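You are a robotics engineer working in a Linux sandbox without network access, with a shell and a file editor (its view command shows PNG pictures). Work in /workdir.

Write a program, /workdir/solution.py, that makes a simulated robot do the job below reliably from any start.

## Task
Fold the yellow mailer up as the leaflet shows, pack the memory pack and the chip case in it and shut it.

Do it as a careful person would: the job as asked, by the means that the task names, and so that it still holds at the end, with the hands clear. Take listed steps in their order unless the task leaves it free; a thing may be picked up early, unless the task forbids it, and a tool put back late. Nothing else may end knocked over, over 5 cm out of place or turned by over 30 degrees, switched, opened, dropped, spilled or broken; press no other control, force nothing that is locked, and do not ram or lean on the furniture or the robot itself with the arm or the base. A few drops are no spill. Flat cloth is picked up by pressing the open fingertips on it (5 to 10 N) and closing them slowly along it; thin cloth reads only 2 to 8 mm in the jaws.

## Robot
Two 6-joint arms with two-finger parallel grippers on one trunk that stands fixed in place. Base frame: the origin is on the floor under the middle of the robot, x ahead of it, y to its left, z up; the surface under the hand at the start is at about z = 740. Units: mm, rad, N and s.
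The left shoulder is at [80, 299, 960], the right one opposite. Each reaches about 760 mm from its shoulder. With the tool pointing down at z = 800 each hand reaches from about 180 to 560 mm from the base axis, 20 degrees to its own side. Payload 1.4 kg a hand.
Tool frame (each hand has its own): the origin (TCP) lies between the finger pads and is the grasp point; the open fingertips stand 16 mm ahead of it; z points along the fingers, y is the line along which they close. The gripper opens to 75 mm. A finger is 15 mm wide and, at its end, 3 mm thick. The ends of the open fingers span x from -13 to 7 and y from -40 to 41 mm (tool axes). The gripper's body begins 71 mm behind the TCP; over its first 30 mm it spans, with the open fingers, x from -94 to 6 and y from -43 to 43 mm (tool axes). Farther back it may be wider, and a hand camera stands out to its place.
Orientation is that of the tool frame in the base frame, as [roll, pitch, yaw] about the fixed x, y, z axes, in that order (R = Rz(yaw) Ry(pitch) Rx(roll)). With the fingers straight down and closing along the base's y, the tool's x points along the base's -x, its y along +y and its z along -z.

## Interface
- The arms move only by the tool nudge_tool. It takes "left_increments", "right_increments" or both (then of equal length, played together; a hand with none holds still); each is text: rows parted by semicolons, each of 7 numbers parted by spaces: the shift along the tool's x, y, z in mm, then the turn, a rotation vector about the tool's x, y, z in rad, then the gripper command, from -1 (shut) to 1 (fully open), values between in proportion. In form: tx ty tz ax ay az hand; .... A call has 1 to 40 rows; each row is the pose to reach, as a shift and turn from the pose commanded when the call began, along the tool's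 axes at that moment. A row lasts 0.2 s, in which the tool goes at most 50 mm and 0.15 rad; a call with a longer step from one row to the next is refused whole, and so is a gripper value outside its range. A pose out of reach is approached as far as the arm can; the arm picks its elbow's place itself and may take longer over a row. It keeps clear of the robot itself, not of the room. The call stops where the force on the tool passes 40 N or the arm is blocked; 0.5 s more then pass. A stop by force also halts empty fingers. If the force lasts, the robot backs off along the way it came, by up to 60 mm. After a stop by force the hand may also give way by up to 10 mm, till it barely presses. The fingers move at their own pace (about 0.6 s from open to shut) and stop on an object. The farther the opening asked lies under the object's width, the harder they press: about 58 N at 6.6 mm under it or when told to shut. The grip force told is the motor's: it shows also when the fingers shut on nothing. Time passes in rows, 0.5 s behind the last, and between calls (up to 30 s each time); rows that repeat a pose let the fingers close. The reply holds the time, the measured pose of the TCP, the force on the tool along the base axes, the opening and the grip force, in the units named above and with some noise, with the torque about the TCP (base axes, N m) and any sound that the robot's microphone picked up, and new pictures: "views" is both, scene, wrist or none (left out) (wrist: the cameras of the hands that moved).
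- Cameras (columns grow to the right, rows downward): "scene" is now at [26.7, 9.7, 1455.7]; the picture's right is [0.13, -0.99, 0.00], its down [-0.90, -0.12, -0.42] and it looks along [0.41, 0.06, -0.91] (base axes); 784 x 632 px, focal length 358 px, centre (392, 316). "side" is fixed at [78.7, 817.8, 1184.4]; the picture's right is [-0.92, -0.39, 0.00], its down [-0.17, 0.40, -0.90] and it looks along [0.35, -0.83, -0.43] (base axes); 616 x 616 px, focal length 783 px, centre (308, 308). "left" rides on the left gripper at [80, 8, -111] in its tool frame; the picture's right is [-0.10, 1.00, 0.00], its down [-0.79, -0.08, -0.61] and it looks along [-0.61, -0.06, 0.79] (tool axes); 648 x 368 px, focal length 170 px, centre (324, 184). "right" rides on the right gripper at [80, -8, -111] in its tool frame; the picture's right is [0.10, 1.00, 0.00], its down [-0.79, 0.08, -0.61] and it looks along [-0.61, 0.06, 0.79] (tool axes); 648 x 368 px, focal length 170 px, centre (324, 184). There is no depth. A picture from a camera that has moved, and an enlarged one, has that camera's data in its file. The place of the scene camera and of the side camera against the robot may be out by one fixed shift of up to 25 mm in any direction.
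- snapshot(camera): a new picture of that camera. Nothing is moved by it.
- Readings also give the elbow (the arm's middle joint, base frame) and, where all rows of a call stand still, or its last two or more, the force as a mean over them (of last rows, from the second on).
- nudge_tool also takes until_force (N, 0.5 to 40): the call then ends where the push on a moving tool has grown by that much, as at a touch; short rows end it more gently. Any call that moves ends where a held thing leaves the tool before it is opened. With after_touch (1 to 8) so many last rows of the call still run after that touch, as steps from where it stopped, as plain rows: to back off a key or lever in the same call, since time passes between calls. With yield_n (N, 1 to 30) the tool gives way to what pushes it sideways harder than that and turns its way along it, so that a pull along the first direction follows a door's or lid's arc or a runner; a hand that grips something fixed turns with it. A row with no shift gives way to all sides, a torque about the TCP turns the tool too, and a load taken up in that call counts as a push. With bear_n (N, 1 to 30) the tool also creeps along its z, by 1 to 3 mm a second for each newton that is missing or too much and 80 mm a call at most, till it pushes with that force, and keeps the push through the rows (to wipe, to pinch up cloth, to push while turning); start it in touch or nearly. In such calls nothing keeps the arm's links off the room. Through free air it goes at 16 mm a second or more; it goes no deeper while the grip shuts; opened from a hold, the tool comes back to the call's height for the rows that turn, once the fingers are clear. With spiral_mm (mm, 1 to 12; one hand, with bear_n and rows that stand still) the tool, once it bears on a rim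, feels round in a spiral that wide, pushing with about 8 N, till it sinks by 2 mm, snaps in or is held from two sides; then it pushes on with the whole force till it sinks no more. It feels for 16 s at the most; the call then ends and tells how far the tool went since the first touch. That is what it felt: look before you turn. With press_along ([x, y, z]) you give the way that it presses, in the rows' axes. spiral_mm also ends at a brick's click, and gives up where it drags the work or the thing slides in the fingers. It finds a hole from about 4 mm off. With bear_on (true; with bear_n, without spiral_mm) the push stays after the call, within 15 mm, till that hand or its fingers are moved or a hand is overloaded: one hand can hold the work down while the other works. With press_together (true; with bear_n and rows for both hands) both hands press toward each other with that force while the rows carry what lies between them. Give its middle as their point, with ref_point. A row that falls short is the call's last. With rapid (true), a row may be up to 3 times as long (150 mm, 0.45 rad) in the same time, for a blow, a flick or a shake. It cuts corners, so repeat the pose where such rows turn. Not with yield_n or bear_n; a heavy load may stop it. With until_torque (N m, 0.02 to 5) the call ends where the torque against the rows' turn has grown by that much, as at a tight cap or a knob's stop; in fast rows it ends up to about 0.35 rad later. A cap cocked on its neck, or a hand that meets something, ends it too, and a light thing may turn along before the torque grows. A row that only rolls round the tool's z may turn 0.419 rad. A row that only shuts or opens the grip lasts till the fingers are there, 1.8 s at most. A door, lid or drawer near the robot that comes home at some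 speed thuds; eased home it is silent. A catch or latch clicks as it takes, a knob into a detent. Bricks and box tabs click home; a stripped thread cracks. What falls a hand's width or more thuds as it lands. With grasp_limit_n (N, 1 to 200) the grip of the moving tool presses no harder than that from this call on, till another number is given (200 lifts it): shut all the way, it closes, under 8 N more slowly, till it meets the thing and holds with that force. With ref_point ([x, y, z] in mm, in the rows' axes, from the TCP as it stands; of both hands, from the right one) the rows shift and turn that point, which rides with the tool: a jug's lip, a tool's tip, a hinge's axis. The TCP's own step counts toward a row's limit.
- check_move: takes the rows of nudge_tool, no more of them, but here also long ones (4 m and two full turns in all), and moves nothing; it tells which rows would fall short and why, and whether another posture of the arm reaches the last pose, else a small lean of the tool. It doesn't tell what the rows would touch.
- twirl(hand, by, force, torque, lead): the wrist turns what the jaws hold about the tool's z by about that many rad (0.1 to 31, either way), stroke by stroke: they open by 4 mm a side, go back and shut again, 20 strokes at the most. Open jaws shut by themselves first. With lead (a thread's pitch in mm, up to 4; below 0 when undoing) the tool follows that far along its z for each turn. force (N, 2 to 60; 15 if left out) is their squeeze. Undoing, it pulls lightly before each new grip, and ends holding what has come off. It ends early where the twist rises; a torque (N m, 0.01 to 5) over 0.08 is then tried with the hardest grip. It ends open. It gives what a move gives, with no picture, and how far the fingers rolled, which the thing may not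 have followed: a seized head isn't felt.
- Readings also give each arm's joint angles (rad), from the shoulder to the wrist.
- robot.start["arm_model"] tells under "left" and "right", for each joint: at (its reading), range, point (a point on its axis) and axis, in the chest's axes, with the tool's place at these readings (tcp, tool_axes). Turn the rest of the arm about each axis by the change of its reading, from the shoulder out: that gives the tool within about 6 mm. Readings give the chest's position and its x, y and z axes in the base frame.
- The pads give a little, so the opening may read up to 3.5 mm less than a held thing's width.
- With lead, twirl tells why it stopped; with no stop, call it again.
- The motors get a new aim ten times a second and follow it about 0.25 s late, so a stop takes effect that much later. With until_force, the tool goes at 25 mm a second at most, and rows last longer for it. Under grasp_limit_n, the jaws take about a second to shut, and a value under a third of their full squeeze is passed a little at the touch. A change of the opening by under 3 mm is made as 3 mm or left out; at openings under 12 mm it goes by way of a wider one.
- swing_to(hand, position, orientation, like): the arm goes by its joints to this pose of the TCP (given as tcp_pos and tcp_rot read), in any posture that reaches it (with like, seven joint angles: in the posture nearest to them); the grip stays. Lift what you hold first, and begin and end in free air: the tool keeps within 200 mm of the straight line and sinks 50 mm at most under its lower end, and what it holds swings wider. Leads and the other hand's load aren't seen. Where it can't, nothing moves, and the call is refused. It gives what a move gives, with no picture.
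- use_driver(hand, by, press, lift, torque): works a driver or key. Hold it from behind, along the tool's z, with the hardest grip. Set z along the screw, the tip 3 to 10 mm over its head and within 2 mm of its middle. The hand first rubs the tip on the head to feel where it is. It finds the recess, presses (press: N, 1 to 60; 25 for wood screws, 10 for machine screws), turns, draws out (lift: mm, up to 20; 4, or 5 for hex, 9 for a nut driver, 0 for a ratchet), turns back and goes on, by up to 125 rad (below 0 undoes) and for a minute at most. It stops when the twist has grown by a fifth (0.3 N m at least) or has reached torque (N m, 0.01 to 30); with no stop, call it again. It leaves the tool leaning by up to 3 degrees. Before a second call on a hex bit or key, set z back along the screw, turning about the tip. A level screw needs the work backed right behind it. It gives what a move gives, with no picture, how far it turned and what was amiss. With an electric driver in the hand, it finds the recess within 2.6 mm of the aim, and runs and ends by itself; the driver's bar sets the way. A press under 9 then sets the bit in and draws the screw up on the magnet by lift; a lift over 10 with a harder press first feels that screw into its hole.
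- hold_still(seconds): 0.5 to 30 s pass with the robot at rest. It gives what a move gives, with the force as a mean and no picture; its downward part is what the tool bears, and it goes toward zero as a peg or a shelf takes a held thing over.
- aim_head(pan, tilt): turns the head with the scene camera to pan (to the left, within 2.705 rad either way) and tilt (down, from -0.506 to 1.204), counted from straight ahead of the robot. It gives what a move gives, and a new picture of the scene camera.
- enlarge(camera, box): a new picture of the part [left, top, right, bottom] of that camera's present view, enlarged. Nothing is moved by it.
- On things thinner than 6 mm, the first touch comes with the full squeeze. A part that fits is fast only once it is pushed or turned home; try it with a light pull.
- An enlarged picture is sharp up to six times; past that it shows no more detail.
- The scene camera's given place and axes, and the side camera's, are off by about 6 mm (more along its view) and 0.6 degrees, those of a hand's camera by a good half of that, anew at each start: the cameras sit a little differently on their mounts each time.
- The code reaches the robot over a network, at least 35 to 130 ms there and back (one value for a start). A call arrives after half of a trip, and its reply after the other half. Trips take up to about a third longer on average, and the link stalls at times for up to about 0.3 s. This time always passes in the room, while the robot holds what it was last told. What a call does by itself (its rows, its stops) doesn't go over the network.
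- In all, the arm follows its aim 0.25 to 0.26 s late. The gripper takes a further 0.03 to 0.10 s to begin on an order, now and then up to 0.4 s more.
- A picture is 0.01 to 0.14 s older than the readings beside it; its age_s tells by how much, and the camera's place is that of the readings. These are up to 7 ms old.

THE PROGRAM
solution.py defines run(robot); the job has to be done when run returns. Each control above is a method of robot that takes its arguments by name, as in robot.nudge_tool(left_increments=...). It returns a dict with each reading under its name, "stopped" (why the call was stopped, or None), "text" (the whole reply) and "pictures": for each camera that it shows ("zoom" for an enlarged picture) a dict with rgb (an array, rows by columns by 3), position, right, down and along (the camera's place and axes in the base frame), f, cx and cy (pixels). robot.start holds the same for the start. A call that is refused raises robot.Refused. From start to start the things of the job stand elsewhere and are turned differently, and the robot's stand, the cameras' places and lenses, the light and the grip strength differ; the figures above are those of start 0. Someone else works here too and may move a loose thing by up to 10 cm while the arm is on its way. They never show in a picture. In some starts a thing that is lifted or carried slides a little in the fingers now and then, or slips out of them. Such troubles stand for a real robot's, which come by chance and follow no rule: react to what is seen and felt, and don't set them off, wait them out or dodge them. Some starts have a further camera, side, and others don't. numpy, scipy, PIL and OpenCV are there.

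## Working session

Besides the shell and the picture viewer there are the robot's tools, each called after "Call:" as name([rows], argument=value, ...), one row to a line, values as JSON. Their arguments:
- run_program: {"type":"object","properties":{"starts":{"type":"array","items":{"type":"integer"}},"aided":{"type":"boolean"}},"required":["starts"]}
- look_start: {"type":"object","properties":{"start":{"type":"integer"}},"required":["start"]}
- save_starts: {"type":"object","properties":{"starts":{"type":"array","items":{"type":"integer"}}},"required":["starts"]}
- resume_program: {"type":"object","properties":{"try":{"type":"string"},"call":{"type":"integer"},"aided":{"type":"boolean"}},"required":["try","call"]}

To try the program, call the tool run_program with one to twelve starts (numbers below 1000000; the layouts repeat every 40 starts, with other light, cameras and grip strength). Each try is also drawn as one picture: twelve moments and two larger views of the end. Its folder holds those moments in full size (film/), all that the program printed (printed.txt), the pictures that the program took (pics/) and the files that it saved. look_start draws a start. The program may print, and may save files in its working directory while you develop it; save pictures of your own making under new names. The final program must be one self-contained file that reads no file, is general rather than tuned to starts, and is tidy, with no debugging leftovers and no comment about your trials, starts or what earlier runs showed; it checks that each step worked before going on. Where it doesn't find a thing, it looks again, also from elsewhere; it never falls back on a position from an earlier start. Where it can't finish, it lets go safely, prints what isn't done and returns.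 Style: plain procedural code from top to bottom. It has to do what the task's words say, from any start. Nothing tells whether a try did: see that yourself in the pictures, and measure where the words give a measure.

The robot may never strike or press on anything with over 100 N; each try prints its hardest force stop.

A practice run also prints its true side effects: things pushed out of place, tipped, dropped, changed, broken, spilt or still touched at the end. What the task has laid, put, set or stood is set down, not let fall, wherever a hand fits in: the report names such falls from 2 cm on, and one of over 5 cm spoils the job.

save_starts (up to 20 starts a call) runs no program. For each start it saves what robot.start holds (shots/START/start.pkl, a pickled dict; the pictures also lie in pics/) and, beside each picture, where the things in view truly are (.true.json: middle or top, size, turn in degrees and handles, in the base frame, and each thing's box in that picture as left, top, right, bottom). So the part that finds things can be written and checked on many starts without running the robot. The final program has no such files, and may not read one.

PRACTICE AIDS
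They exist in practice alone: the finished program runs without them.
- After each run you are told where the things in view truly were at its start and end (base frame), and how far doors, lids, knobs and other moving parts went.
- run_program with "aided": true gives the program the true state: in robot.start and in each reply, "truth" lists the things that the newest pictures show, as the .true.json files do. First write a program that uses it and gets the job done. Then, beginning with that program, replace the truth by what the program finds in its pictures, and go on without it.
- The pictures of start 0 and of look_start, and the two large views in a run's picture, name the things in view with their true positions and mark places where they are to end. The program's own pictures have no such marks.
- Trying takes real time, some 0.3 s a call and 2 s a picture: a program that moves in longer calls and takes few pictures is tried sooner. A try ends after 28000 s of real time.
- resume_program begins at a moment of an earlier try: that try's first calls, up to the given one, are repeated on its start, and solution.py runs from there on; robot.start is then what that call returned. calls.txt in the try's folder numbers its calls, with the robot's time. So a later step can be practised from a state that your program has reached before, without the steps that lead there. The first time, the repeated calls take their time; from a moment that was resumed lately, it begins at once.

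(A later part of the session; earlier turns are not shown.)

```bash
cd /workdir && cat src/f_steps.py
```

```text
# ---------------------------------------------------------------- moving the blank

FAR_LIMIT = 625    # the leaflet stands behind this
FLAP_SPOTS = [(u, 0, 1.4) for u in (-185, -150, 150, 185)]
BLANK_SPOTS = FLAP_SPOTS + [(u, v, 1.4) for u, v in both_halves(
    [(55, -80), (120, 0), (50, 0), (55, 81), (50, 135), (50, 185), (35, 235)])]


def ease(hand, T):
    """How far (rad) the arm stays from its limits at this pose; below zero where it cannot get there."""
    arm = arms[hand]
    q = joints_for(arm, T)
    if q is None or (T @ arm["mount"])[0, 3] < 200:    # nearer, the camera would meet the robot's base plate
        return -1
    return min(*(q - arm["range"][:, 0]), *(arm["range"][:, 1] - q), q[2] - 0.3)


def drag_pose(hand, point):
    """A hand with shut fingers on this point, leaning the more toward its shoulder the farther out that is."""
    way = np.array([80, -300 * SIDE[hand], point[2]]) - point
    lean = np.interp(np.linalg.norm(way), [310, 400, 520], [0, 10, 28])
    toward = np.degrees(np.arctan2(way[1], way[0])) + 25 * SIDE[hand]
    return pose(point, leaning(lean, toward, -SIDE[hand] * np.interp(point[0], [250, 380], [100, 170])))


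def drag_spots(goal, spots):
    """The spots for the left and the right hand from which the blank is best dragged to this goal, or None."""
    tracks = np.array([carry(blend(world["box"], goal, t), spots) for t in (0, 0.5, 1)])
    usable = {hand: [i for i in range(len(spots)) if tracks[:, i, 0].min() > world["near limit"]
                     and all(ease(hand, drag_pose(hand, point)) > 0.35 for point in tracks[::2, i])] for hand in HANDS}
    pairs = []
    for i in usable["left"]:
        for j in usable["right"]:
            xs, apart = tracks[:, [i, j], 0], tracks[:, i, 1] - tracks[:, j, 1]
            room = np.min(apart - np.interp(xs, [250, 380], [150, 88]).sum(1))
            if room > 0:
                pairs.append((min(room, 80) - 0.4 * np.abs(xs - 400).max(), i, j))
    return dict(zip(HANDS, (spots[i] for i in max(pairs)[1:]))) if pairs else None


def drag(target, spots):
    """Press the blank with a finger of each hand and slide it toward a pose, as far as one stroke goes."""
    start = world["box"]
    for share in (1, 0.7, 0.5, 0.35, 0.2):
        goal = blend(start, target, share)
        if share < 1:
            goal[0, 3] -= max(0, carry(goal, BLANK_POINTS)[:, 0].max() - FAR_LIMIT)
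        chosen = drag_spots(goal, spots) if close(start, goal, 170, 46) else None
        if chosen:
            break
    else:
        raise Trouble("the mailer lies out of reach")
    ways, press = {}, np.r_[-12 * UP, 0, 0, 0]
    for hand, spot in chosen.items():
        track = [carry(blend(start, goal, t), spot) for t in (0, 0.1, 0.55, 1)]
        ways[hand] = [Stance(drag_pose(hand, track[0]), press, 0)]
        for a, b in zip(track, track[1:]):
            ways[hand].append(Stance(drag_pose(hand, b), press + np.r_[7 * (b - a) / (np.linalg.norm(b - a) + 0.1), 0, 0, 0], 0))
    swing({hand: moved(hand, ways[hand][0], (0, 0, 70))[0] for hand in HANDS})
    move({hand: moved(hand, ways[hand][0], (0, 0, 14)) for hand in HANDS})
    move({hand: moved(hand, ways[hand][0], (0, 0, 0)) + ways[hand][:1] for hand in HANDS}, 30)
    move({hand: ways[hand][1:] for hand in HANDS}, 50)
    follow({hand: ways[hand][-1:] * 2 for hand in HANDS})
    relax(*HANDS)
    move({hand: moved(hand, aim(hand), (0, 0, 0), (0, 0, 70)) for hand in HANDS})
    rest(*HANDS)


# ---------------------------------------------------------------- front and back wall

def pin(hand, point, axes, force, *shifts):
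    """Hold the card down on the table with shut fingers."""
    down = stance(hand, point, axes, -force * UP)
    approach(hand, down, *shifts, (0, 0, 9))
    go(hand, moved(hand, down, (0, 0, 0)) + [down], 30)


def pin_flap(hand):
    pin(hand, [140, -12, 1.4], leaning(28, 0, -90), 18, (20, 0, 70))


def lift_floor():
    """With the back wall pinned, tip the floor up by a finger pad pressed against the front edge."""
    def pinning(*push):
        return stance("left", [-6, 94, 1.4], leaning(28, 45, -36), push)

    def pad(point, push):
        return stance("right", point + 24 * U - 1.4 * UP, leaning(5, -90, 0), push, jaws=60, finger=1)

    def edge(angle, inward, upward):
        push = -inward * (ray(-V, angle + min(4, angle / 3.75)) + 0.04 * U) + upward * ray(-V, angle + 90)
        return pad(BACK_CREASE + 161.8 * ray(-V, angle), push)

    down = dict(left=pinning(0, 0, -16), right=pad(-117 * V, -3 * UP))
    swing({hand: moved(hand, down[hand], (0, 0, 60))[0] for hand in HANDS})
    move({hand: moved(hand, down[hand], (0, 0, 9)) for hand in HANDS})
    move({hand: moved(hand, down[hand], (0, 0, 0)) + [down[hand]] for hand in HANDS}, 30)
    move(dict(left=[pinning(0, -4, -16)], right=[edge(0, 10, -3)]), 30)
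    go("right", [edge(0, 10, 0), edge(5, 10, 0.8), edge(10, 10, 1.6), edge(15, 10, 2.2), edge(25, 10, 2.2),
                 edge(35, 9, 2), edge(45, 8, 1.8)], 70)
    back = [edge(35, 5, 1), edge(25, 2, 0), edge(22, 0, 0)]
    move(dict(left=[down["left"]], right=back + moved("right", back[-1], (0, -15, 0))), 70)


def start_walls():
    """Break the creases of the front and the back wall, and set the mailer down square to the robot."""
    def pinch(floor, wall, along=38, push=(0, 0, 0), lever=(0, 0, 0), jaws=0):
        point = 45 * U + BACK_CREASE + 103 * ray(-V, floor) + along * ray(-V, wall)
        return stance("right", point, leaning(90 - wall, -90, 0), push, jaws, lever=lever)

    lift_floor()
    go("right", moved("right", pinch(16, 38, jaws=OPEN), (0, -25, 35), (0, -25, -5), (0, 0, 0)))
    grip("right", 0)
    if arms["right"]["gap"] < 0.5:
        raise Trouble("the front wall was missed")
    go("right", [pinch(floor, wall, push=2.1 * ray(-V, floor + 90))
                 for floor, wall in ((30, 40), (45, 46), (60, 54), (76, 68), (88, 80))], 60)
    wait(2)
    go("right", [pinch(76, 72, push=2.1 * ray(-V, 166)), pinch(62, 64, push=2.1 * ray(-V, 152)), pinch(52, 60)], 60)
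    go("left", moved("left", aim("left"), (0, 0, 0), (15, 0, 25), (110, 10, 110)))
    go("right", [pinch(floor, wall, push=-2.9 * UP, lever=-103 * ray(-V, floor) - 38 * ray(-V, wall))
                 for floor, wall in ((40, 62), (28, 66), (16, 74), (8, 80), (1, 90))], 60)
    rest("left")
    start, way = world["box"], []
    for share in (0.25, 0.5, 0.75, 1):
        world["box"] = blend(start, WORK, share)
        way.append(pinch(1, 90))
    go("right", way + [pinch(0, 90, push=-UP), pinch(0, 75), pinch(0, 58, push=-UP)], 80)
    grip("right", 40)
    go("right", [pinch(0, 58, along=80, jaws=40)])
    leave("right", (120, 0, 30))


def overfold_back(hand):
    """Push the back wall far past upright from behind, so that it springs back to upright."""
    def behind(angle, u, along, off, lean=45, toward=12, force=0):
        point = u * U + BACK_CREASE + along * ray(V, angle) + off * ray(V, angle - 90)
        return stance(hand, point, leaning(lean, toward, -90), force * ray(V, angle + 90))

    now = max(42, world["folds"]["back"] + 2)
    approach(hand, behind(now, 165, 108, 26, 58, -10), (20, -70, 50), (0, 0, 0))
    go(hand, [behind(now, 58, 108, 22, 58, -10)], 80)
    push = [(58, 56, 108, 14, 56, -5, 0.7), (70, 54, 108, 10, 52, 0, 1), (85, 50, 110, 7, 48, 10, 1.3),
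            (100, 40, 110, 7, 45, 12, 1.5), (115, 40, 105, 7, 45, 12, 1.7), (130, 40, 100, 6, 45, 12, 2)]
    go(hand, [behind(*step) for step in push if step[0] > now], 60)
    go(hand, [behind(148, 40, 100, 4, force=6)], 40)
    wait(5)
    go(hand, [behind(angle, 40, 105, 7) for angle in (130, 115, 100)]
       + [behind(84, 50, 112, 10, toward=0), behind(84, 160, 112, 10, toward=-5)], 60)
    leave(hand, (50, -100, 20))


def front_wall_stance(hand, angle, u, force=0):
    point = u * U + FRONT_CREASE + 48 * ray(-V, angle) + 4.5 * ray(-V, angle - 90)
    return stance(hand, point, leaning(20, -10, 0), force * ray(-V, angle + 90))


def overfold_front(hand):
    """Push the front wall far past upright, so that it springs back to upright."""
    now = world["folds"]["front"]
    approach(hand, front_wall_stance(hand, now - 16, 22), (130, 0, 90), (0, 0, 60), (0, 0, 0))
    push = [(55, 0), (75, 1), (90, 2), (105, 3), (120, 3.5), (135, 4), (146, 12.5)]
    go(hand, [front_wall_stance(hand, angle, 22, force) for angle, force in push if angle > now], 60)
    wait(4)
    go(hand, [front_wall_stance(hand, angle, 22, force) for angle, force in ((135, 2), (120, 0), (100, 0), (80, 0), (68, 0))], 60)
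    leave(hand, (0, 0, 50), (150, 0, 70))


def raise_walls():
    pin_flap("left")
    if world["folds"]["back"] < 74:
        overfold_back("right")
    if world["folds"]["front"] < 74:
        overfold_front("right")
    leave("left", (20, 0, 70))


def square_walls(hand):
    """Push the front and the back wall fully upright, where the friction of their creases keeps them."""
    def behind(angle, force=0):
        point = 76 * U + BACK_CREASE + 32 * ray(V, angle) + 6 * ray(V, angle - 90)
        return stance(hand, point, leaning(58, 8, -90), force * ray(V, angle + 90))

    pin_flap(OTHER[hand])
    approach(hand, behind(48), (100, -50, 60), (55, 0, 10), (0, 0, 0))
    go(hand, [behind(60), behind(75, 0.7), behind(90, 1.2), behind(95, 1.5), behind(95, 1.5)], 60)
    go(hand, [behind(75)] + moved(hand, behind(70), (60, 0, 10), (70, -90, 70)))
    go(hand, moved(hand, front_wall_stance(hand, 48, 55), (0, 0, 45), (0, 0, 0)))
    go(hand, [front_wall_stance(hand, angle, 55, force)
              for angle, force in ((60, 0), (75, 0.4), (90, 0.9), (95, 1.2), (95, 1.2), (70, 0))], 60)
    leave(hand, (0, 0, 45), (130, 20, 60))
    leave(OTHER[hand], (20, 0, 70))


# ---------------------------------------------------------------- ears

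def ear_stance(hand, wall_way, angle, height, axes, force, off):
    """A finger behind an ear that is folded by this angle, on the wall that lay toward wall_way."""
    outward, inward = U, ray(wall_way, 170)
    c, s = np.cos(np.radians(angle)), np.sin(np.radians(angle))
    along, normal = c * outward + s * inward, c * inward - s * outward
    point = 87.5 * U + 51.5 * wall_way + height * ray(wall_way, 80) + 34 * along - off * normal
    return stance(hand, point, axes, force * normal)


def fold_front_ear(hand):
    def ear(angle, force=0, off=6):
        toward = np.interp(angle, [0, 60, 120], [-28, -12, 0])
        return ear_stance(hand, -V, angle, 18, leaning(46, toward, toward / 2), force, off)

    approach(hand, ear(0, off=16), (30, 0, 70), (0, 0, 15))
    go(hand, moved(hand, ear(0, off=16), (0, 0, 5)) + [ear(angle, 1.1) for angle in (*range(0, 151, 15), 160)], 60)
    wait(3)
    go(hand, [ear(angle) for angle in (140, 120, 100, 82)], 80)
    leave(hand, (50, 0, 20), (90, 0, 70))


def fold_back_ear(hand):
    """The first stroke comes from behind the ear, the second from the front of the wall."""
    def first(angle, force=0, off=6):
        return ear_stance(hand, V, angle, 22, leaning(55, np.interp(angle, [30, 100], [0, -20]), -95), force, off)

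    def second(angle, force=0, off=6):
        axes = leaning(np.interp(angle, [110, 160], [46, 38]), np.interp(angle, [110, 160], [-32, -50]), -18)
        return ear_stance(hand, V, angle, 22, axes, force, off)

    approach(hand, first(0, off=20), (70, -60, 60), (45, 0, 10), (0, 0, 0))
    go(hand, [first(angle, 1.1) for angle in range(0, 106, 15)], 60)
    go(hand, [first(80), first(50)] + moved(hand, first(50), (45, -10, 10))
       + moved(hand, second(45, off=12), (45, -10, 10), (0, 0, 0)))
    go(hand, [second(angle, 1) for angle in (*range(60, 151, 15), 160)], 60)
    wait(3)
    go(hand, [second(angle) for angle in (140, 120, 100, 82)], 80)
    leave(hand, (50, 0, 20), (90, -20, 70))


def fold_ears(hand):
    pin_flap(OTHER[hand])
    if world["folds"][hand + " front ear"] < 78:
        fold_front_ear(hand)
    if world["folds"][hand + " back ear"] < 78:
        fold_back_ear(hand)
    leave(OTHER[hand], (20, 0, 70))


# ---------------------------------------------------------------- side walls

def lift_flaps():
    """Squeeze the ends of the two side flaps toward each other and take them up, so that they stay off the table."""
    def edge(hand, angle, inward, upward):
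        push = -inward * ray(U, angle + min(4, angle / 3.75)) + upward * ray(U, angle + 90)
        point = SIDE_CREASE + 125 * ray(U, angle) - 1.4 * UP
        return stance(hand, point, leaning(8 + angle / 5, 0, -90), push, jaws=50, finger=-1)

    down = {hand: stance(hand, [225, 0, -1.4], leaning(8, 0, -90), -3 * UP, jaws=50, finger=-1) for hand in HANDS}
    swing({hand: moved(hand, down[hand], (0, 0, 60))[0] for hand in HANDS})
    move({hand: moved(hand, down[hand], (0, 0, 10)) for hand in HANDS})
    move({hand: moved(hand, down[hand], (0, 0, 0)) + [down[hand], edge(hand, 0, 6, -3)] for hand in HANDS}, 30)
    steps = [(0, 6, 0), (5, 6, 0.4), (10, 6, 0.8), (15, 6, 1.2), (25, 5.5, 1.5), (38, 4.5, 1.5)]
    move({hand: [edge(hand, *step) for step in steps] for hand in HANDS}, 70)
    move({hand: [edge(hand, 28, 3, 0.5), edge(hand, 18, 1, 0)]
          + moved(hand, edge(hand, 15, 0, 0), (0, 0, 0), (20, 0, 0), (30, 0, 50)) for hand in HANDS}, 70)
    rest(*HANDS)


def roll_wall(hand):
    """Raise a side flap, roll its inner wall over the ears and stroke it down till its tab is in the slot."""
    def under(angle, force=0):
        point = SIDE_CREASE + 108 * ray(U, angle) + 5 * ray(U, angle - 90) - 8 * V
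        axes = leaning(np.interp(angle, [10, 90], [52, 38]), np.interp(angle, [10, 90], [-5, -28]), -100)
        return stance(hand, point, axes, force * ray(U, angle + 90))

    def over(angle, along, force, jaws, down=0):
        off = np.interp(angle, [90, 130, 240], [8, 5, 4])
        point = np.array([87.5, -6, 59]) + along * ray(U, angle) + off * ray(U, angle - 90)
        axes = leaning(np.interp(angle, [90, 170], [38, 24]), np.interp(angle, [90, 170, 200], [-28, -65, -88]),
                       np.interp(angle, [90, 200], [-100, -90]))
        return stance(hand, point, axes, force * ray(U, angle + 90) - down * UP, jaws, finger=1)

    def astride(height, jaws, *push):
        return stance(hand, [87.4, -6, height], leaning(22, -90, -90), push or (0, 0, 0), jaws)

    pin(OTHER[hand], [30, -14, 1.4], leaning(29, -40, -55), 13, (170, -30, 130), (30, -15, 110), (10, -5, 60))
    approach(hand, under(6), (55, 0, 50), (35, 0, 6))
    go(hand, [under(8)] + [under(angle, 1.5) for angle in (20, 35, 50, 65, 80)], 60)
    follow({hand: [over(100, 42, 2, 0), over(120, 42, 3, 12), over(140, 40, 3, 30), over(160, 34, 4, 48),
                   over(180, 28, 5, 50), over(200, 28, 5, 48, 1), over(220, 32, 4, 44, 2)]})
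    drop_trim(hand)
    go(hand, [astride(18, 40)], 50)
    grip(hand, 10)
    go(hand, [astride(5, 10, 2, 0, -4)], 20)
    go(hand, [astride(7, 10)], 40)
    grip(hand, 35)
    leave(hand, (0, -10, 75), (120, -10, 90))
    leave(OTHER[hand], (5, 0, 30), (15, -10, 80), (200, -30, 130))


def press_wall(hand):
    """Press a rolled side wall down by its top till it clicks."""
    def top(force):
        return stance(hand, [85, -10, 61], leaning(0, 0, -8), -force * UP)

    approach(hand, top(0), (90, 0, 50), (0, 0, 25), (0, 0, 8))
    settle(hand)
    go(hand, [top(0), top(17), top(17)], 30)
    leave(hand, (0, 0, 20), (120, 0, 60))


# ---------------------------------------------------------------- packing
# An item's frame has its origin under its middle and x along its length, toward the hand's camera.

ITEMS = {
    "memory pack": dict(hand="left", size=(120, 36, 16), lean=15, along=5, place=(0, 7, 1.4), turn=180, tilt=16),
    "chip case": dict(hand="right", size=(72, 48, 17), lean=30, along=10, place=(0, 6, 17.4), turn=-90, tilt=0)}


def grasp_on(item, lean):
    """The pose of the fingertips in the frame of an item that they hold."""
    return pose([item["along"], 0, 3 + 0.08 * abs(lean)], leaning(lean, 0, 0))


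def raised(T, height, jaws):
    return Stance(pose(height * UP) @ T, NO_PUSH, jaws)


def best_grasp(item, where, leans):
    """The item's frame and the grasp on it that suit the arm best; None if there are none."""
    options = [(where @ twist([0, 0, 0, 0, 0, flip]), grasp_on(item, lean), abs(lean))
               for flip in (0, np.pi) for lean in leans]
    scores = [min(0.5, *(ease(item["hand"], pose(height * UP) @ frame @ grasp) for height in (0, 85))) - lean / 1000
              for frame, grasp, lean in options]
    return options[np.argmax(scores)][:2] if max(scores) > 0.1 else None


def pick_up(name, where, leans):
    """Take an item by its sides and lift it a little; gives the grasp."""
    item = ITEMS[name]
    hand = item["hand"]
    for _ in range(4):
        choice = best_grasp(item, where, leans)
        if choice is None:
            raise Trouble("the %s lies out of reach" % name)
        frame, grasp = choice
        swing({hand: raised(frame @ grasp, 70, OPEN)})
        go(hand, [raised(frame @ grasp, 35, OPEN)])
        last, where = where, find_item(name, hand)
        if np.linalg.norm(where[:3, 3] - last[:3, 3]) < 15:
            break
        go(hand, [raised(frame @ grasp, 70, OPEN)])
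    else:
        raise Trouble("the %s does not lie still" % name)
    T = nearest_turn(where, frame) @ grasp
    go(hand, [raised(T, 20, OPEN)])
    settle(hand)
    go(hand, [raised(T, 0, OPEN)], 40)
    grip(hand, 0, force=30)
    go(hand, [raised(T, 18, 0)], 60)
    check_hold(name)
    return grasp


def nearest_turn(where, like):
    """Of an item's two frames, the one that is turned most like another."""
    return where if where[:3, 0] @ like[:3, 0] > 0 else where @ twist([0, 0, 0, 0, 0, np.pi])


def check_hold(name):
    item = ITEMS[name]
    if abs(arms[item["hand"]]["gap"] - item["size"][1] + 1.5) > 5:
        raise Trouble("the %s is not in the hand" % name)


def set_down(name, T):
    hand = ITEMS[name]["hand"]
    settle(hand)
    go(hand, [raised(T, 0, 0), Stance(T, np.r_[-1.5 * UP, 0, 0, 0], 0)], 20)
    go(hand, [raised(T, 0, 0)])
    grip(hand, ITEMS[name]["size"][1] + 8)


def in_the_way(name, where):
    """Whether an item lies where the blank will pass or the hands will work."""
    length, width, _ = ITEMS[name]["size"]
    corners = carry(where, [(x * length / 2, y * width / 2, 0) for x in (-1, 0, 1) for y in (-1, 1)])
    swept = np.vstack([carry(blend(world["box"], ASKEW, t), BLANK_POINTS) for t in np.linspace(0, 1, 6)])
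    nearest = np.linalg.norm(corners[:, None, :2] - swept[:, :2], axis=2).min()
    return np.abs(corners[:, 1]).min() < 265 or (world["folds"]["back"] < 20 and nearest < 12)


def park(name, where):
    """Put an item where it is out of the way and easy to take."""
    hand = ITEMS[name]["hand"]
    for y in (370, 410, 450, 480):
        spot = flat_pose(410, -y * SIDE[hand], 180, height=0)
        if not in_the_way(name, spot):
            break
    grasp = pick_up(name, where, (0, 15, -15, 30, -30))
    go(hand, [raised(spot @ grasp, 18, 0), raised(spot @ grasp, 7, 0)])
    check_hold(name)
    set_down(name, spot @ grasp)
    leave(hand, (0, 0, 70))


def pack(name):
    """Put an item in its place in the mailer; the hand leans forward to clear the lid."""
    item = ITEMS[name]
    hand = item["hand"]
    where = find_item(name)
    if best_grasp(item, where, [item["lean"]]) is None:
        park(name, where)
        where = find_item(name)
    grasp = pick_up(name, where, [item["lean"]])
    tilt = np.radians(item["tilt"])
    place = pose(item["place"] + item["size"][1] / 2 * np.sin(tilt) * UP,
                 spin(tilt * U) @ spin(np.radians(item["turn"]) * UP))
    end = Stance(world["box"] @ place @ grasp, NO_PUSH, 0)
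    rim = 66 - item["place"][2]
    go(hand, moved(hand, aim(hand), (0, 0, 30)))
    swing({hand: moved(hand, end, (190, -20, rim))[0]})
    go(hand, moved(hand, end, (0, -20, rim)))
    check_hold(name)
    settle(hand)
    go(hand, moved(hand, end, (0, -16, rim - 28), (0, -3, 7)), 80)
    set_down(name, end.pose)
    leave(hand, (0, -3, 12), (0, -16, 45), (0, -20, 70), (220, -40, 100))


# ---------------------------------------------------------------- wings, tuck flap and lid

LID_CREASE = np.array([0, 51.5, 59.1])


def hold_front(hand):
    """Hold the mailer down by its front wall."""
    def pinch(jaws, force=0):
        return stance(hand, [30, -51.5, 44], leaning(40, 0, 0), -force * UP, jaws)

    approach(hand, pinch(36), (140, 0, 70), (26, 0, 32))
    settle(hand)
    go(hand, [pinch(36)], 60)
    grip(hand, 0)
    if arms[hand]["gap"] < 0.5:
        raise Trouble("the front wall was missed")
    go(hand, [pinch(0, 6)], 40)


def let_go_front(hand):
    go(hand, [aim(hand)], 60)
    grip(hand, 26)
    leave(hand, (26, 0, 32), (140, 0, 70))


def fold_wing(hand):
    def wing(angle, force=0, off=4):
        toward = np.interp(angle, [0, 90, 150], [0, -3, -22])
        point = np.array([79.2, 52, 112]) + 40 * bearing(-angle) - off * bearing(-angle - 90)
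        return stance(hand, point, leaning(50, toward, toward), force * bearing(-angle - 90))

    hold_front(OTHER[hand])
    approach(hand, wing(0, off=14), (100, -30, 10), (45, 0, 5), (0, 0, 0))
    go(hand, [wing(0)] + [wing(angle, 2.5) for angle in (*range(15, 136, 15), 152)], 60)
    wait(4)
    go(hand, [wing(angle) for angle in (135, 115, 95, 80)], 80)
    leave(hand, (80, 0, 10))
    let_go_front(OTHER[hand])


def fold_tuck(hand):
    """Pinch the tuck flap and bend it forward."""
    def pinch(angle, along=33, force=0, jaws=0):
        point = LID_CREASE + 99.8 * ray(-V, 90 - lid) + along * ray(-V, 90 - angle) + 25 * U
        return stance(hand, point, spin(np.radians(angle) * U) @ leaning(30, 0, 0), force * (0.1 * V - 0.9 * UP), jaws)

    lid = world["folds"]["back"] + world["folds"]["lid"] - 90
    now = lid + world["folds"]["tuck"]
    approach(hand, pinch(now, 80, jaws=60), (110, -20, -10))
    go(hand, moved(hand, pinch(now, 70, jaws=60), (20, 0, 0)) + [pinch(now, jaws=60)])
    settle(hand)
    grip(hand, 0)
    if arms[hand]["gap"] < 0.5:
        raise Trouble("the tuck flap was missed")
    lid = 8
    go(hand, [pinch(angle, force=5) for angle in (max(now, 10), 25, 45, 65, 80) if angle >= now], 60)
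    wait(3)
    go(hand, [pinch(66, force=3), pinch(50)], 60)
    grip(hand, 40)
    go(hand, [pinch(50, 75, jaws=40)])
    leave(hand, (130, -10, 0))


def shut_lid(hand):
    """With open jaws astride the tuck crease, bend the flap in, bring the lid down and press it home."""
    def astride(lid, tuck, along, forward, down, jaws=None, tilt=0):
        ridge = LID_CREASE + 99.8 * ray(-V, 90 - lid) + 1.4 / np.cos(np.radians(tuck / 2)) * ray(-V, 180 - lid - tuck / 2)
        slope, bend = np.radians([lid - tilt, lid - tilt + tuck])
        jaws = jaws or along * np.cos(bend) * (np.tan(bend) - np.tan(slope))
        point = ridge + along * ray(-V, 90 - lid - tuck) + 15 * U + jaws / 2 * ray(V, tilt) + 1.5 * ray(-V, 90 - tilt)
        return stance(hand, point, spin(np.radians(tilt) * U) @ leaning(22, 0, 0), forward * V - down * UP, jaws)

    def on_lid(lid, force, tilt=0):
        point = LID_CREASE + 70 * ray(-V, 90 - lid) + 1.4 * ray(V, lid) + 15 * U - 21 * ray(V, tilt) + 1.5 * ray(-V, 90 - tilt)
        return stance(hand, point, spin(np.radians(tilt) * U) @ leaning(22, 0, 0), -force * ray(V, lid), 42)

    approach(hand, astride(5, 42, 33, 0, 0, 38), (130, -10, 10), (30, -10, 25), (0, 0, 10))
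    follow({hand: [astride(6, 50, 33, 0.3, 1, 38), astride(9, 65, 33, 1, 3, 38), astride(12, 85, 33, 2, 4.5, 38),
                   astride(14, 102, 33, 2.3, 5, 38), astride(16, 117, 33, 1.5, 4.5), astride(16, 117, 33, 1.5, 4.5)]})
    wait(4)
    drop_trim(hand)
    follow({hand: [astride(lid, 116, 29, 0, down, tilt=lid - 30)
                   for lid, down in ((31, 5), (40, 4.5), (49, 4), (57, 4), (64, 4), (69, 4))]})
    go(hand, [on_lid(69, 2.5, 25), on_lid(70, 2.5, 10), on_lid(80, 4)], 50)
    drop_trim(hand)
    go(hand, [on_lid(90, 8)], 40)
    wait(6)
    leave(hand, (20, 0, 50), (150, 0, 80))
```

```bash
cd /workdir && cat src/g_run.py && cat t/hook.py
```

```text
# ---------------------------------------------------------------- the job

def withdraw():
    """Let go of whatever the hands hold or touch and bring them back to rest."""
    relax(*HANDS)
    for hand, arm in arms.items():
        go(hand, [aim(hand)])
        if arm["gap"] > 0.5:
            grip(hand, min(OPEN, arm["gap"] + 25))
    for hand in sorted(HANDS, key=lambda hand: -tip(hand)[2, 3]):
        here = aim(hand)
        height = here.pose[2, 3] - TABLE_Z
        if abs(here.pose[1, 3]) < 400 or height < 120:
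            clear = here._replace(pose=here.pose @ pose([0, 0, -60]))
            for way in ([clear] + moved(hand, clear, (0, 0, max(0, 70 - height)), (130, 0, max(0, 70 - height))), [clear]):
                try:
                    go(hand, way, 80)
                    break
                except Trouble:
                    relax(hand)
        rest(hand)


def attempt(what, step, done, tries=3):
    """Do a step and look at the outcome, till it is done."""
    world["doing"] = what
    for _ in range(tries):
        if done():
            return
        try:
            step()
        except Trouble as trouble:
            print("While trying to %s: %s." % (what, trouble))
            withdraw()
        look()
    if not done():
        raise Trouble("it did not work in %d tries" % tries)


def folded(least, *names):
    return lambda: all(world["folds"][name] >= least for name in names)


def flap_end_height(hand):
    return carry(panel_poses(world["folds"])[hand + " inner"], [213 * SIDE[hand], 0, 0])[2]


def get_ready():
    """Find the blank, calibrate the arms on it and bring it to where it is first folded."""
    world["doing"] = "find the mailer and calibrate the arms"
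    rest(*HANDS)
    find_blank()
    sight_from(VIEWS[:4])
    centre_world()
    # Pressing is safe where the blank shows that there is table.
    world["near limit"] = np.clip(carry(world["box"], BLANK_POINTS)[:, 0].min() + 55, 240, 325)
    for name in ITEMS:
        attempt("put the %s aside" % name, lambda: park(name, find_item(name)),
                lambda: not in_the_way(name, find_item(name)))
    attempt("slide the mailer to the middle", lambda: drag(ASKEW, BLANK_SPOTS),
            lambda: close(world["box"], ASKEW, 10, 4), tries=9)
    sight_from(VIEWS[4:] + VIEWS[:2])
    touch_blank()
    look()


def fold_tray():
    attempt("lift the front and the back wall", start_walls, folded(25, "front", "back"))
    attempt("raise the front and the back wall", raise_walls, folded(72, "front", "back"))
    for hand in ("right", "left"):
        attempt("fold in the %s ears" % hand, lambda: fold_ears(hand),
                folded(76, hand + " front ear", hand + " back ear"))
    square_walls("left")
    look()
    attempt("lift the side flaps", lift_flaps, lambda: min(map(flap_end_height, HANDS)) > 12)
    for hand in HANDS:
        attempt("roll the %s side wall" % hand, lambda: roll_wall(hand), folded(80, hand + " outer"))
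        press_wall(hand)
        look()


def fill_and_shut():
    for name in ITEMS:
        attempt("pack the %s" % name, lambda: pack(name), lambda: is_packed(name))
    for hand in ("right", "left"):
        attempt("fold the %s wing" % hand, lambda: fold_wing(hand), folded(78, hand + " wing"))
    attempt("fold the tuck flap", lambda: fold_tuck("right"), folded(28, "tuck"))
    attempt("shut the lid", lambda: shut_lid("right"), folded(84, "lid"), tries=1)


def run(robot):
    set_up_arms(robot)
    try:
        get_ready()
        fold_tray()
        fill_and_shut()
    except (Trouble, robot.Refused) as trouble:
        print("Not done: could not %s, nor what comes after it: %s." % (world["doing"], trouble))
        withdraw()
        return
    print("The mailer is folded, packed and shut.")


# ================= dev only =================
import pickle,sys,os,time,traceback
np.set_printoptions(precision=1,suppress=True,linewidth=220)
TN={'front':'front wall','back':'back wall','lid':'lid','tuck':'tuck flap'}
for _h in HANDS: TN.update({_h+' front ear':_h+' front ear',_h+' back ear':_h+' back ear',_h+' wing':_h+' lid wing',_h+' outer':_h+' outer wall',_h+' top':_h+' wall top',_h+' inner':_h+' inner wall'})
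CFG=dict(truth=True,peek=True,resume=None,script=None)
class Spy:
    def __init__(s,r,n=0): s.r=r;s.n=n;s.start=r.start;s.Refused=r.Refused;s.last=None;s.truth={};s.clock=0;s.log=open('log.txt','w')
    def __getattr__(s,k):
        f=getattr(s.r,k)
        def g(**kw):
            o=f(**kw);s.n+=1;s.last=o;s.clock=o.get('clock',s.clock)
            for t in o.get('truth',[]): s.truth[t['name'].replace('yellow mailer','').strip()]=t
            if 'pictures' in o and o['pictures'] and 'truth' in o: world.setdefault('true folds',dict.fromkeys(PANELS,0)).update({n:s.truth[t]['now'] for n,t in TN.items() if t in s.truth and any(x['name'].endswith('mailer '+t) for x in o['truth'])})
            if k in('nudge_tool','hold_still'):
                s.move=o
                ex=[l[:150] for l in o['text'].split('\n') if not l.startswith(('clock','left_','right_','left joints','right joints','chest','head'))]
                if ex: print('   call',s.n,[f.name for f in traceback.extract_stack()[-9:-2] if f.name not in('send','play','move','go','run','attempt','<lambda>','w')][-2:],ex)
            return o
        return g
def ab(n): return ''.join(w[0] for w in n.split()) if ' ' in n else n[:2]
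def fstr(f): return ' '.join('%s=%.0f'%(ab(n),v) for n,v in f.items() if abs(v)>1.5)
def true_box(T):
    P={'front wall':(0,-51.5),'back wall':(0,51.5),'left outer wall':(-90.8,0),'right outer wall':(90.8,0)}
    a=[P[n] for n in P if n in T]+[(0,0)];b=[T[n]['pivot'][:2] for n in P if n in T]+[T['']['centre'][:2]];y=T['']['yaw']
    for h in HANDS:
        if h+' inner wall' in T and abs(T[h+' outer wall']['now'] if h+' outer wall' in T else T[h+' inner wall']['pivot'][2]-741)<3: a.append((156.5*SIDE[h],0));b.append(T[h+' inner wall']['pivot'][:2])
    f=least_squares(lambda x:np.r_[(carry(flat_pose(*x),np.c_[a,np.zeros(len(a))])[:,:2]-b).ravel(),(x[2]-y)*1.],[*b[-1],y])
    return flat_pose(*f.x)
_print=print
def print(*a,**k):
    if 'robot' in world: _print(*a,file=world['robot'].log,flush=True)
    if str(a[0]).startswith(('While','Not done','The mailer','calls')): _print(*a)
_rest=rest
def rest(*hands):
    if CFG['peek'] and world['robot'].n>100 and len(world.get('true camera',[])): snapshot('scene')
    _rest(*hands)
def t2w(): return world['camera']@inverse(world['true camera'])
def flatten(T,h=CARD/2): return flat_pose(*T[:2,3],yaw_of(T),h)
def true_state():
    T=world['robot'].truth;f=world['true folds']
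    return flatten(t2w()@true_box(T)),dict(f),T['']['tilt'] if '' in T else 0
def true_item(name):
    t=world['robot'].truth.get(name)
    if t is None: return None
    return t2w()@twist([*t['centre'][:2],t['centre'][2]-ITEMS[name]['size'][2]/2,0,0,np.radians(t['yaw'])])
def record(kind,pic,**k):
    R=world['robot'];pickle.dump(dict(kind=kind,pic={a:b for a,b in pic.items() if a!='rgb'},png=cv2.imencode('.png',pic['rgb'])[1],doing=world.get('doing'),truth=dict(R.truth),t2w=t2w() if 'true camera' in world else None,camera=world['camera'],**k),open('rec_%03d.pkl'%R.n,'wb'))
def save():
    R=world['robot'];w={k:v for k,v in world.items() if k!='robot'}
    pickle.dump((arms,w,R.n),open('ck_%03d.pkl'%R.n,'wb'))
def load(robot,path):
    a,w,n=pickle.load(open('/workdir/runs/'+path,'rb'));arms.update(a);world.update(w);world['robot']=Spy(robot,n)
_find_blank=find_blank
def find_blank():
    _find_blank();R=world['robot']
    if R.truth: world['true camera']=true_box(R.truth)@inverse(world['box'])@world['camera']
    print('blank',world['box'][:2,3],'%.0f'%yaw_of(world['box']),'t2w',t2w()[:2,3] if R.truth else '')
_zoom_on=zoom_on
def zoom_on(*a):
    world['robot'].truth={};world['last zoom']=_zoom_on(*a);return world['last zoom']
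_snapshot=snapshot
def snapshot(c):
    world['robot'].truth={};world['last snap']=_snapshot(c);return world['last snap']
def model_corners(folds): return np.vstack([carry(M,np.c_[PANELS[n][3],np.zeros(len(PANELS[n][3]))]) for n,M in panel_poses(folds).items()])
def ZOOM(p=(0,0,50),s=150):
    z=zoom_on(inverse(world['camera'])@world['box'],np.array(p)+s*np.vstack([np.eye(3),-np.eye(3)]),0)
    if world['robot'].truth:
        B,f,t=true_state();print('   Z%d'%world['robot'].n,(inverse(world['box'])@B)[:2,3],'%.1f'%yaw_of(inverse(world['box'])@B),'tilt',t,fstr({n:v for n,v in f.items() if abs(v-world['folds'][n])>2}))
def truth_look(*a,**k):
    R=world['robot'];prev=world['box'],dict(world['folds'])
    pts=np.vstack([model_corners(world['folds']),model_corners(world['true folds']),[(u,v,z) for u in(-140,140) for v,z in((-125,0),(80,215))]])
    z=zoom_on(inverse(world['camera'])@world['box'],pts,14)
    B,f,tilt=true_state();d=inverse(world['box'])@B
    record('look',z,prev=prev,box=B,folds=f,tilt=tilt)
    world.update(box=B,folds=f);save()
    print('L%d %ds [%s]'%(R.n,R.clock,world.get('doing')),B[:2,3],'%.1f'%yaw_of(B),'moved',d[:2,3],'%.1f'%yaw_of(d),'tilt %d'%tilt if tilt else '',fstr(f),flush=True)
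def truth_find_item(name,hand=None):
    R=world['robot'];s=-SIDE[ITEMS[name]['hand']]
    if hand: p=snapshot(hand);cam=tip(hand)@arms[hand]['mount']
    else: p=zoom_on(inverse(world['camera']),[(x,s*y,750) for x in(220,640) for y in(110,560)],0);cam=world['camera']
    T=true_item(name)
    record('item',p,name=name,hand=hand,cam=cam,where=T,box=world['box'],folds=dict(world['folds']))
    if T is None: raise Trouble('the %s is not seen'%name)
    print('  item',name,hand or '',T[:3,3],'%.0f'%yaw_of(T));return flatten(T,0)
def truth_is_packed(name):
    T=true_item(name)
    if T is None: return False
    d=inverse(world['box'])@T;t=world['robot'].truth[name];print('  packed?',name,d[:3,3],'%.0f'%yaw_of(d),'tilt',t['tilt']);return abs(d[0,3])<40 and abs(d[1,3])<30
_check_hold=check_hold
def check_hold(name):
    h=ITEMS[name]['hand'];p=snapshot(h)
    if world['robot'].truth:
        T=true_item(name);record('hold',p,name=name,hand=h,cam=tip(h)@arms[h]['mount'],tip=tip(h),mount=arms[h]['mount'],where=T,gap=arms[h]['gap'])
        print('  hold',name,arms[h]['gap'],None if T is None else (inverse(tip(h))@T)[:3,3])
    _check_hold(name)
def report(*hs):
    for h in hs:
        a=arms[h];B=inverse(world['box']);m=world['robot'].move
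        print('   ',h,'goal',(B@tip_at(a,a['goal']))[:3,3],'is',(B@tip(h))[:3,3],'F',B[:3,:3]@m[h+'_contact_force'],'gap',a['gap'])
_run=run;_set_up_arms=set_up_arms
def run(robot):
    if CFG['truth']: globals().update(look=truth_look,find_item=truth_find_item,is_packed=truth_is_packed)
    if CFG['resume']:
        load(robot,CFG['resume']);CFG['script']()
    else: _run(Spy(robot))
    print('calls',world['robot'].n,'clock',world['robot'].clock,'clicks',world['clicks'])
```

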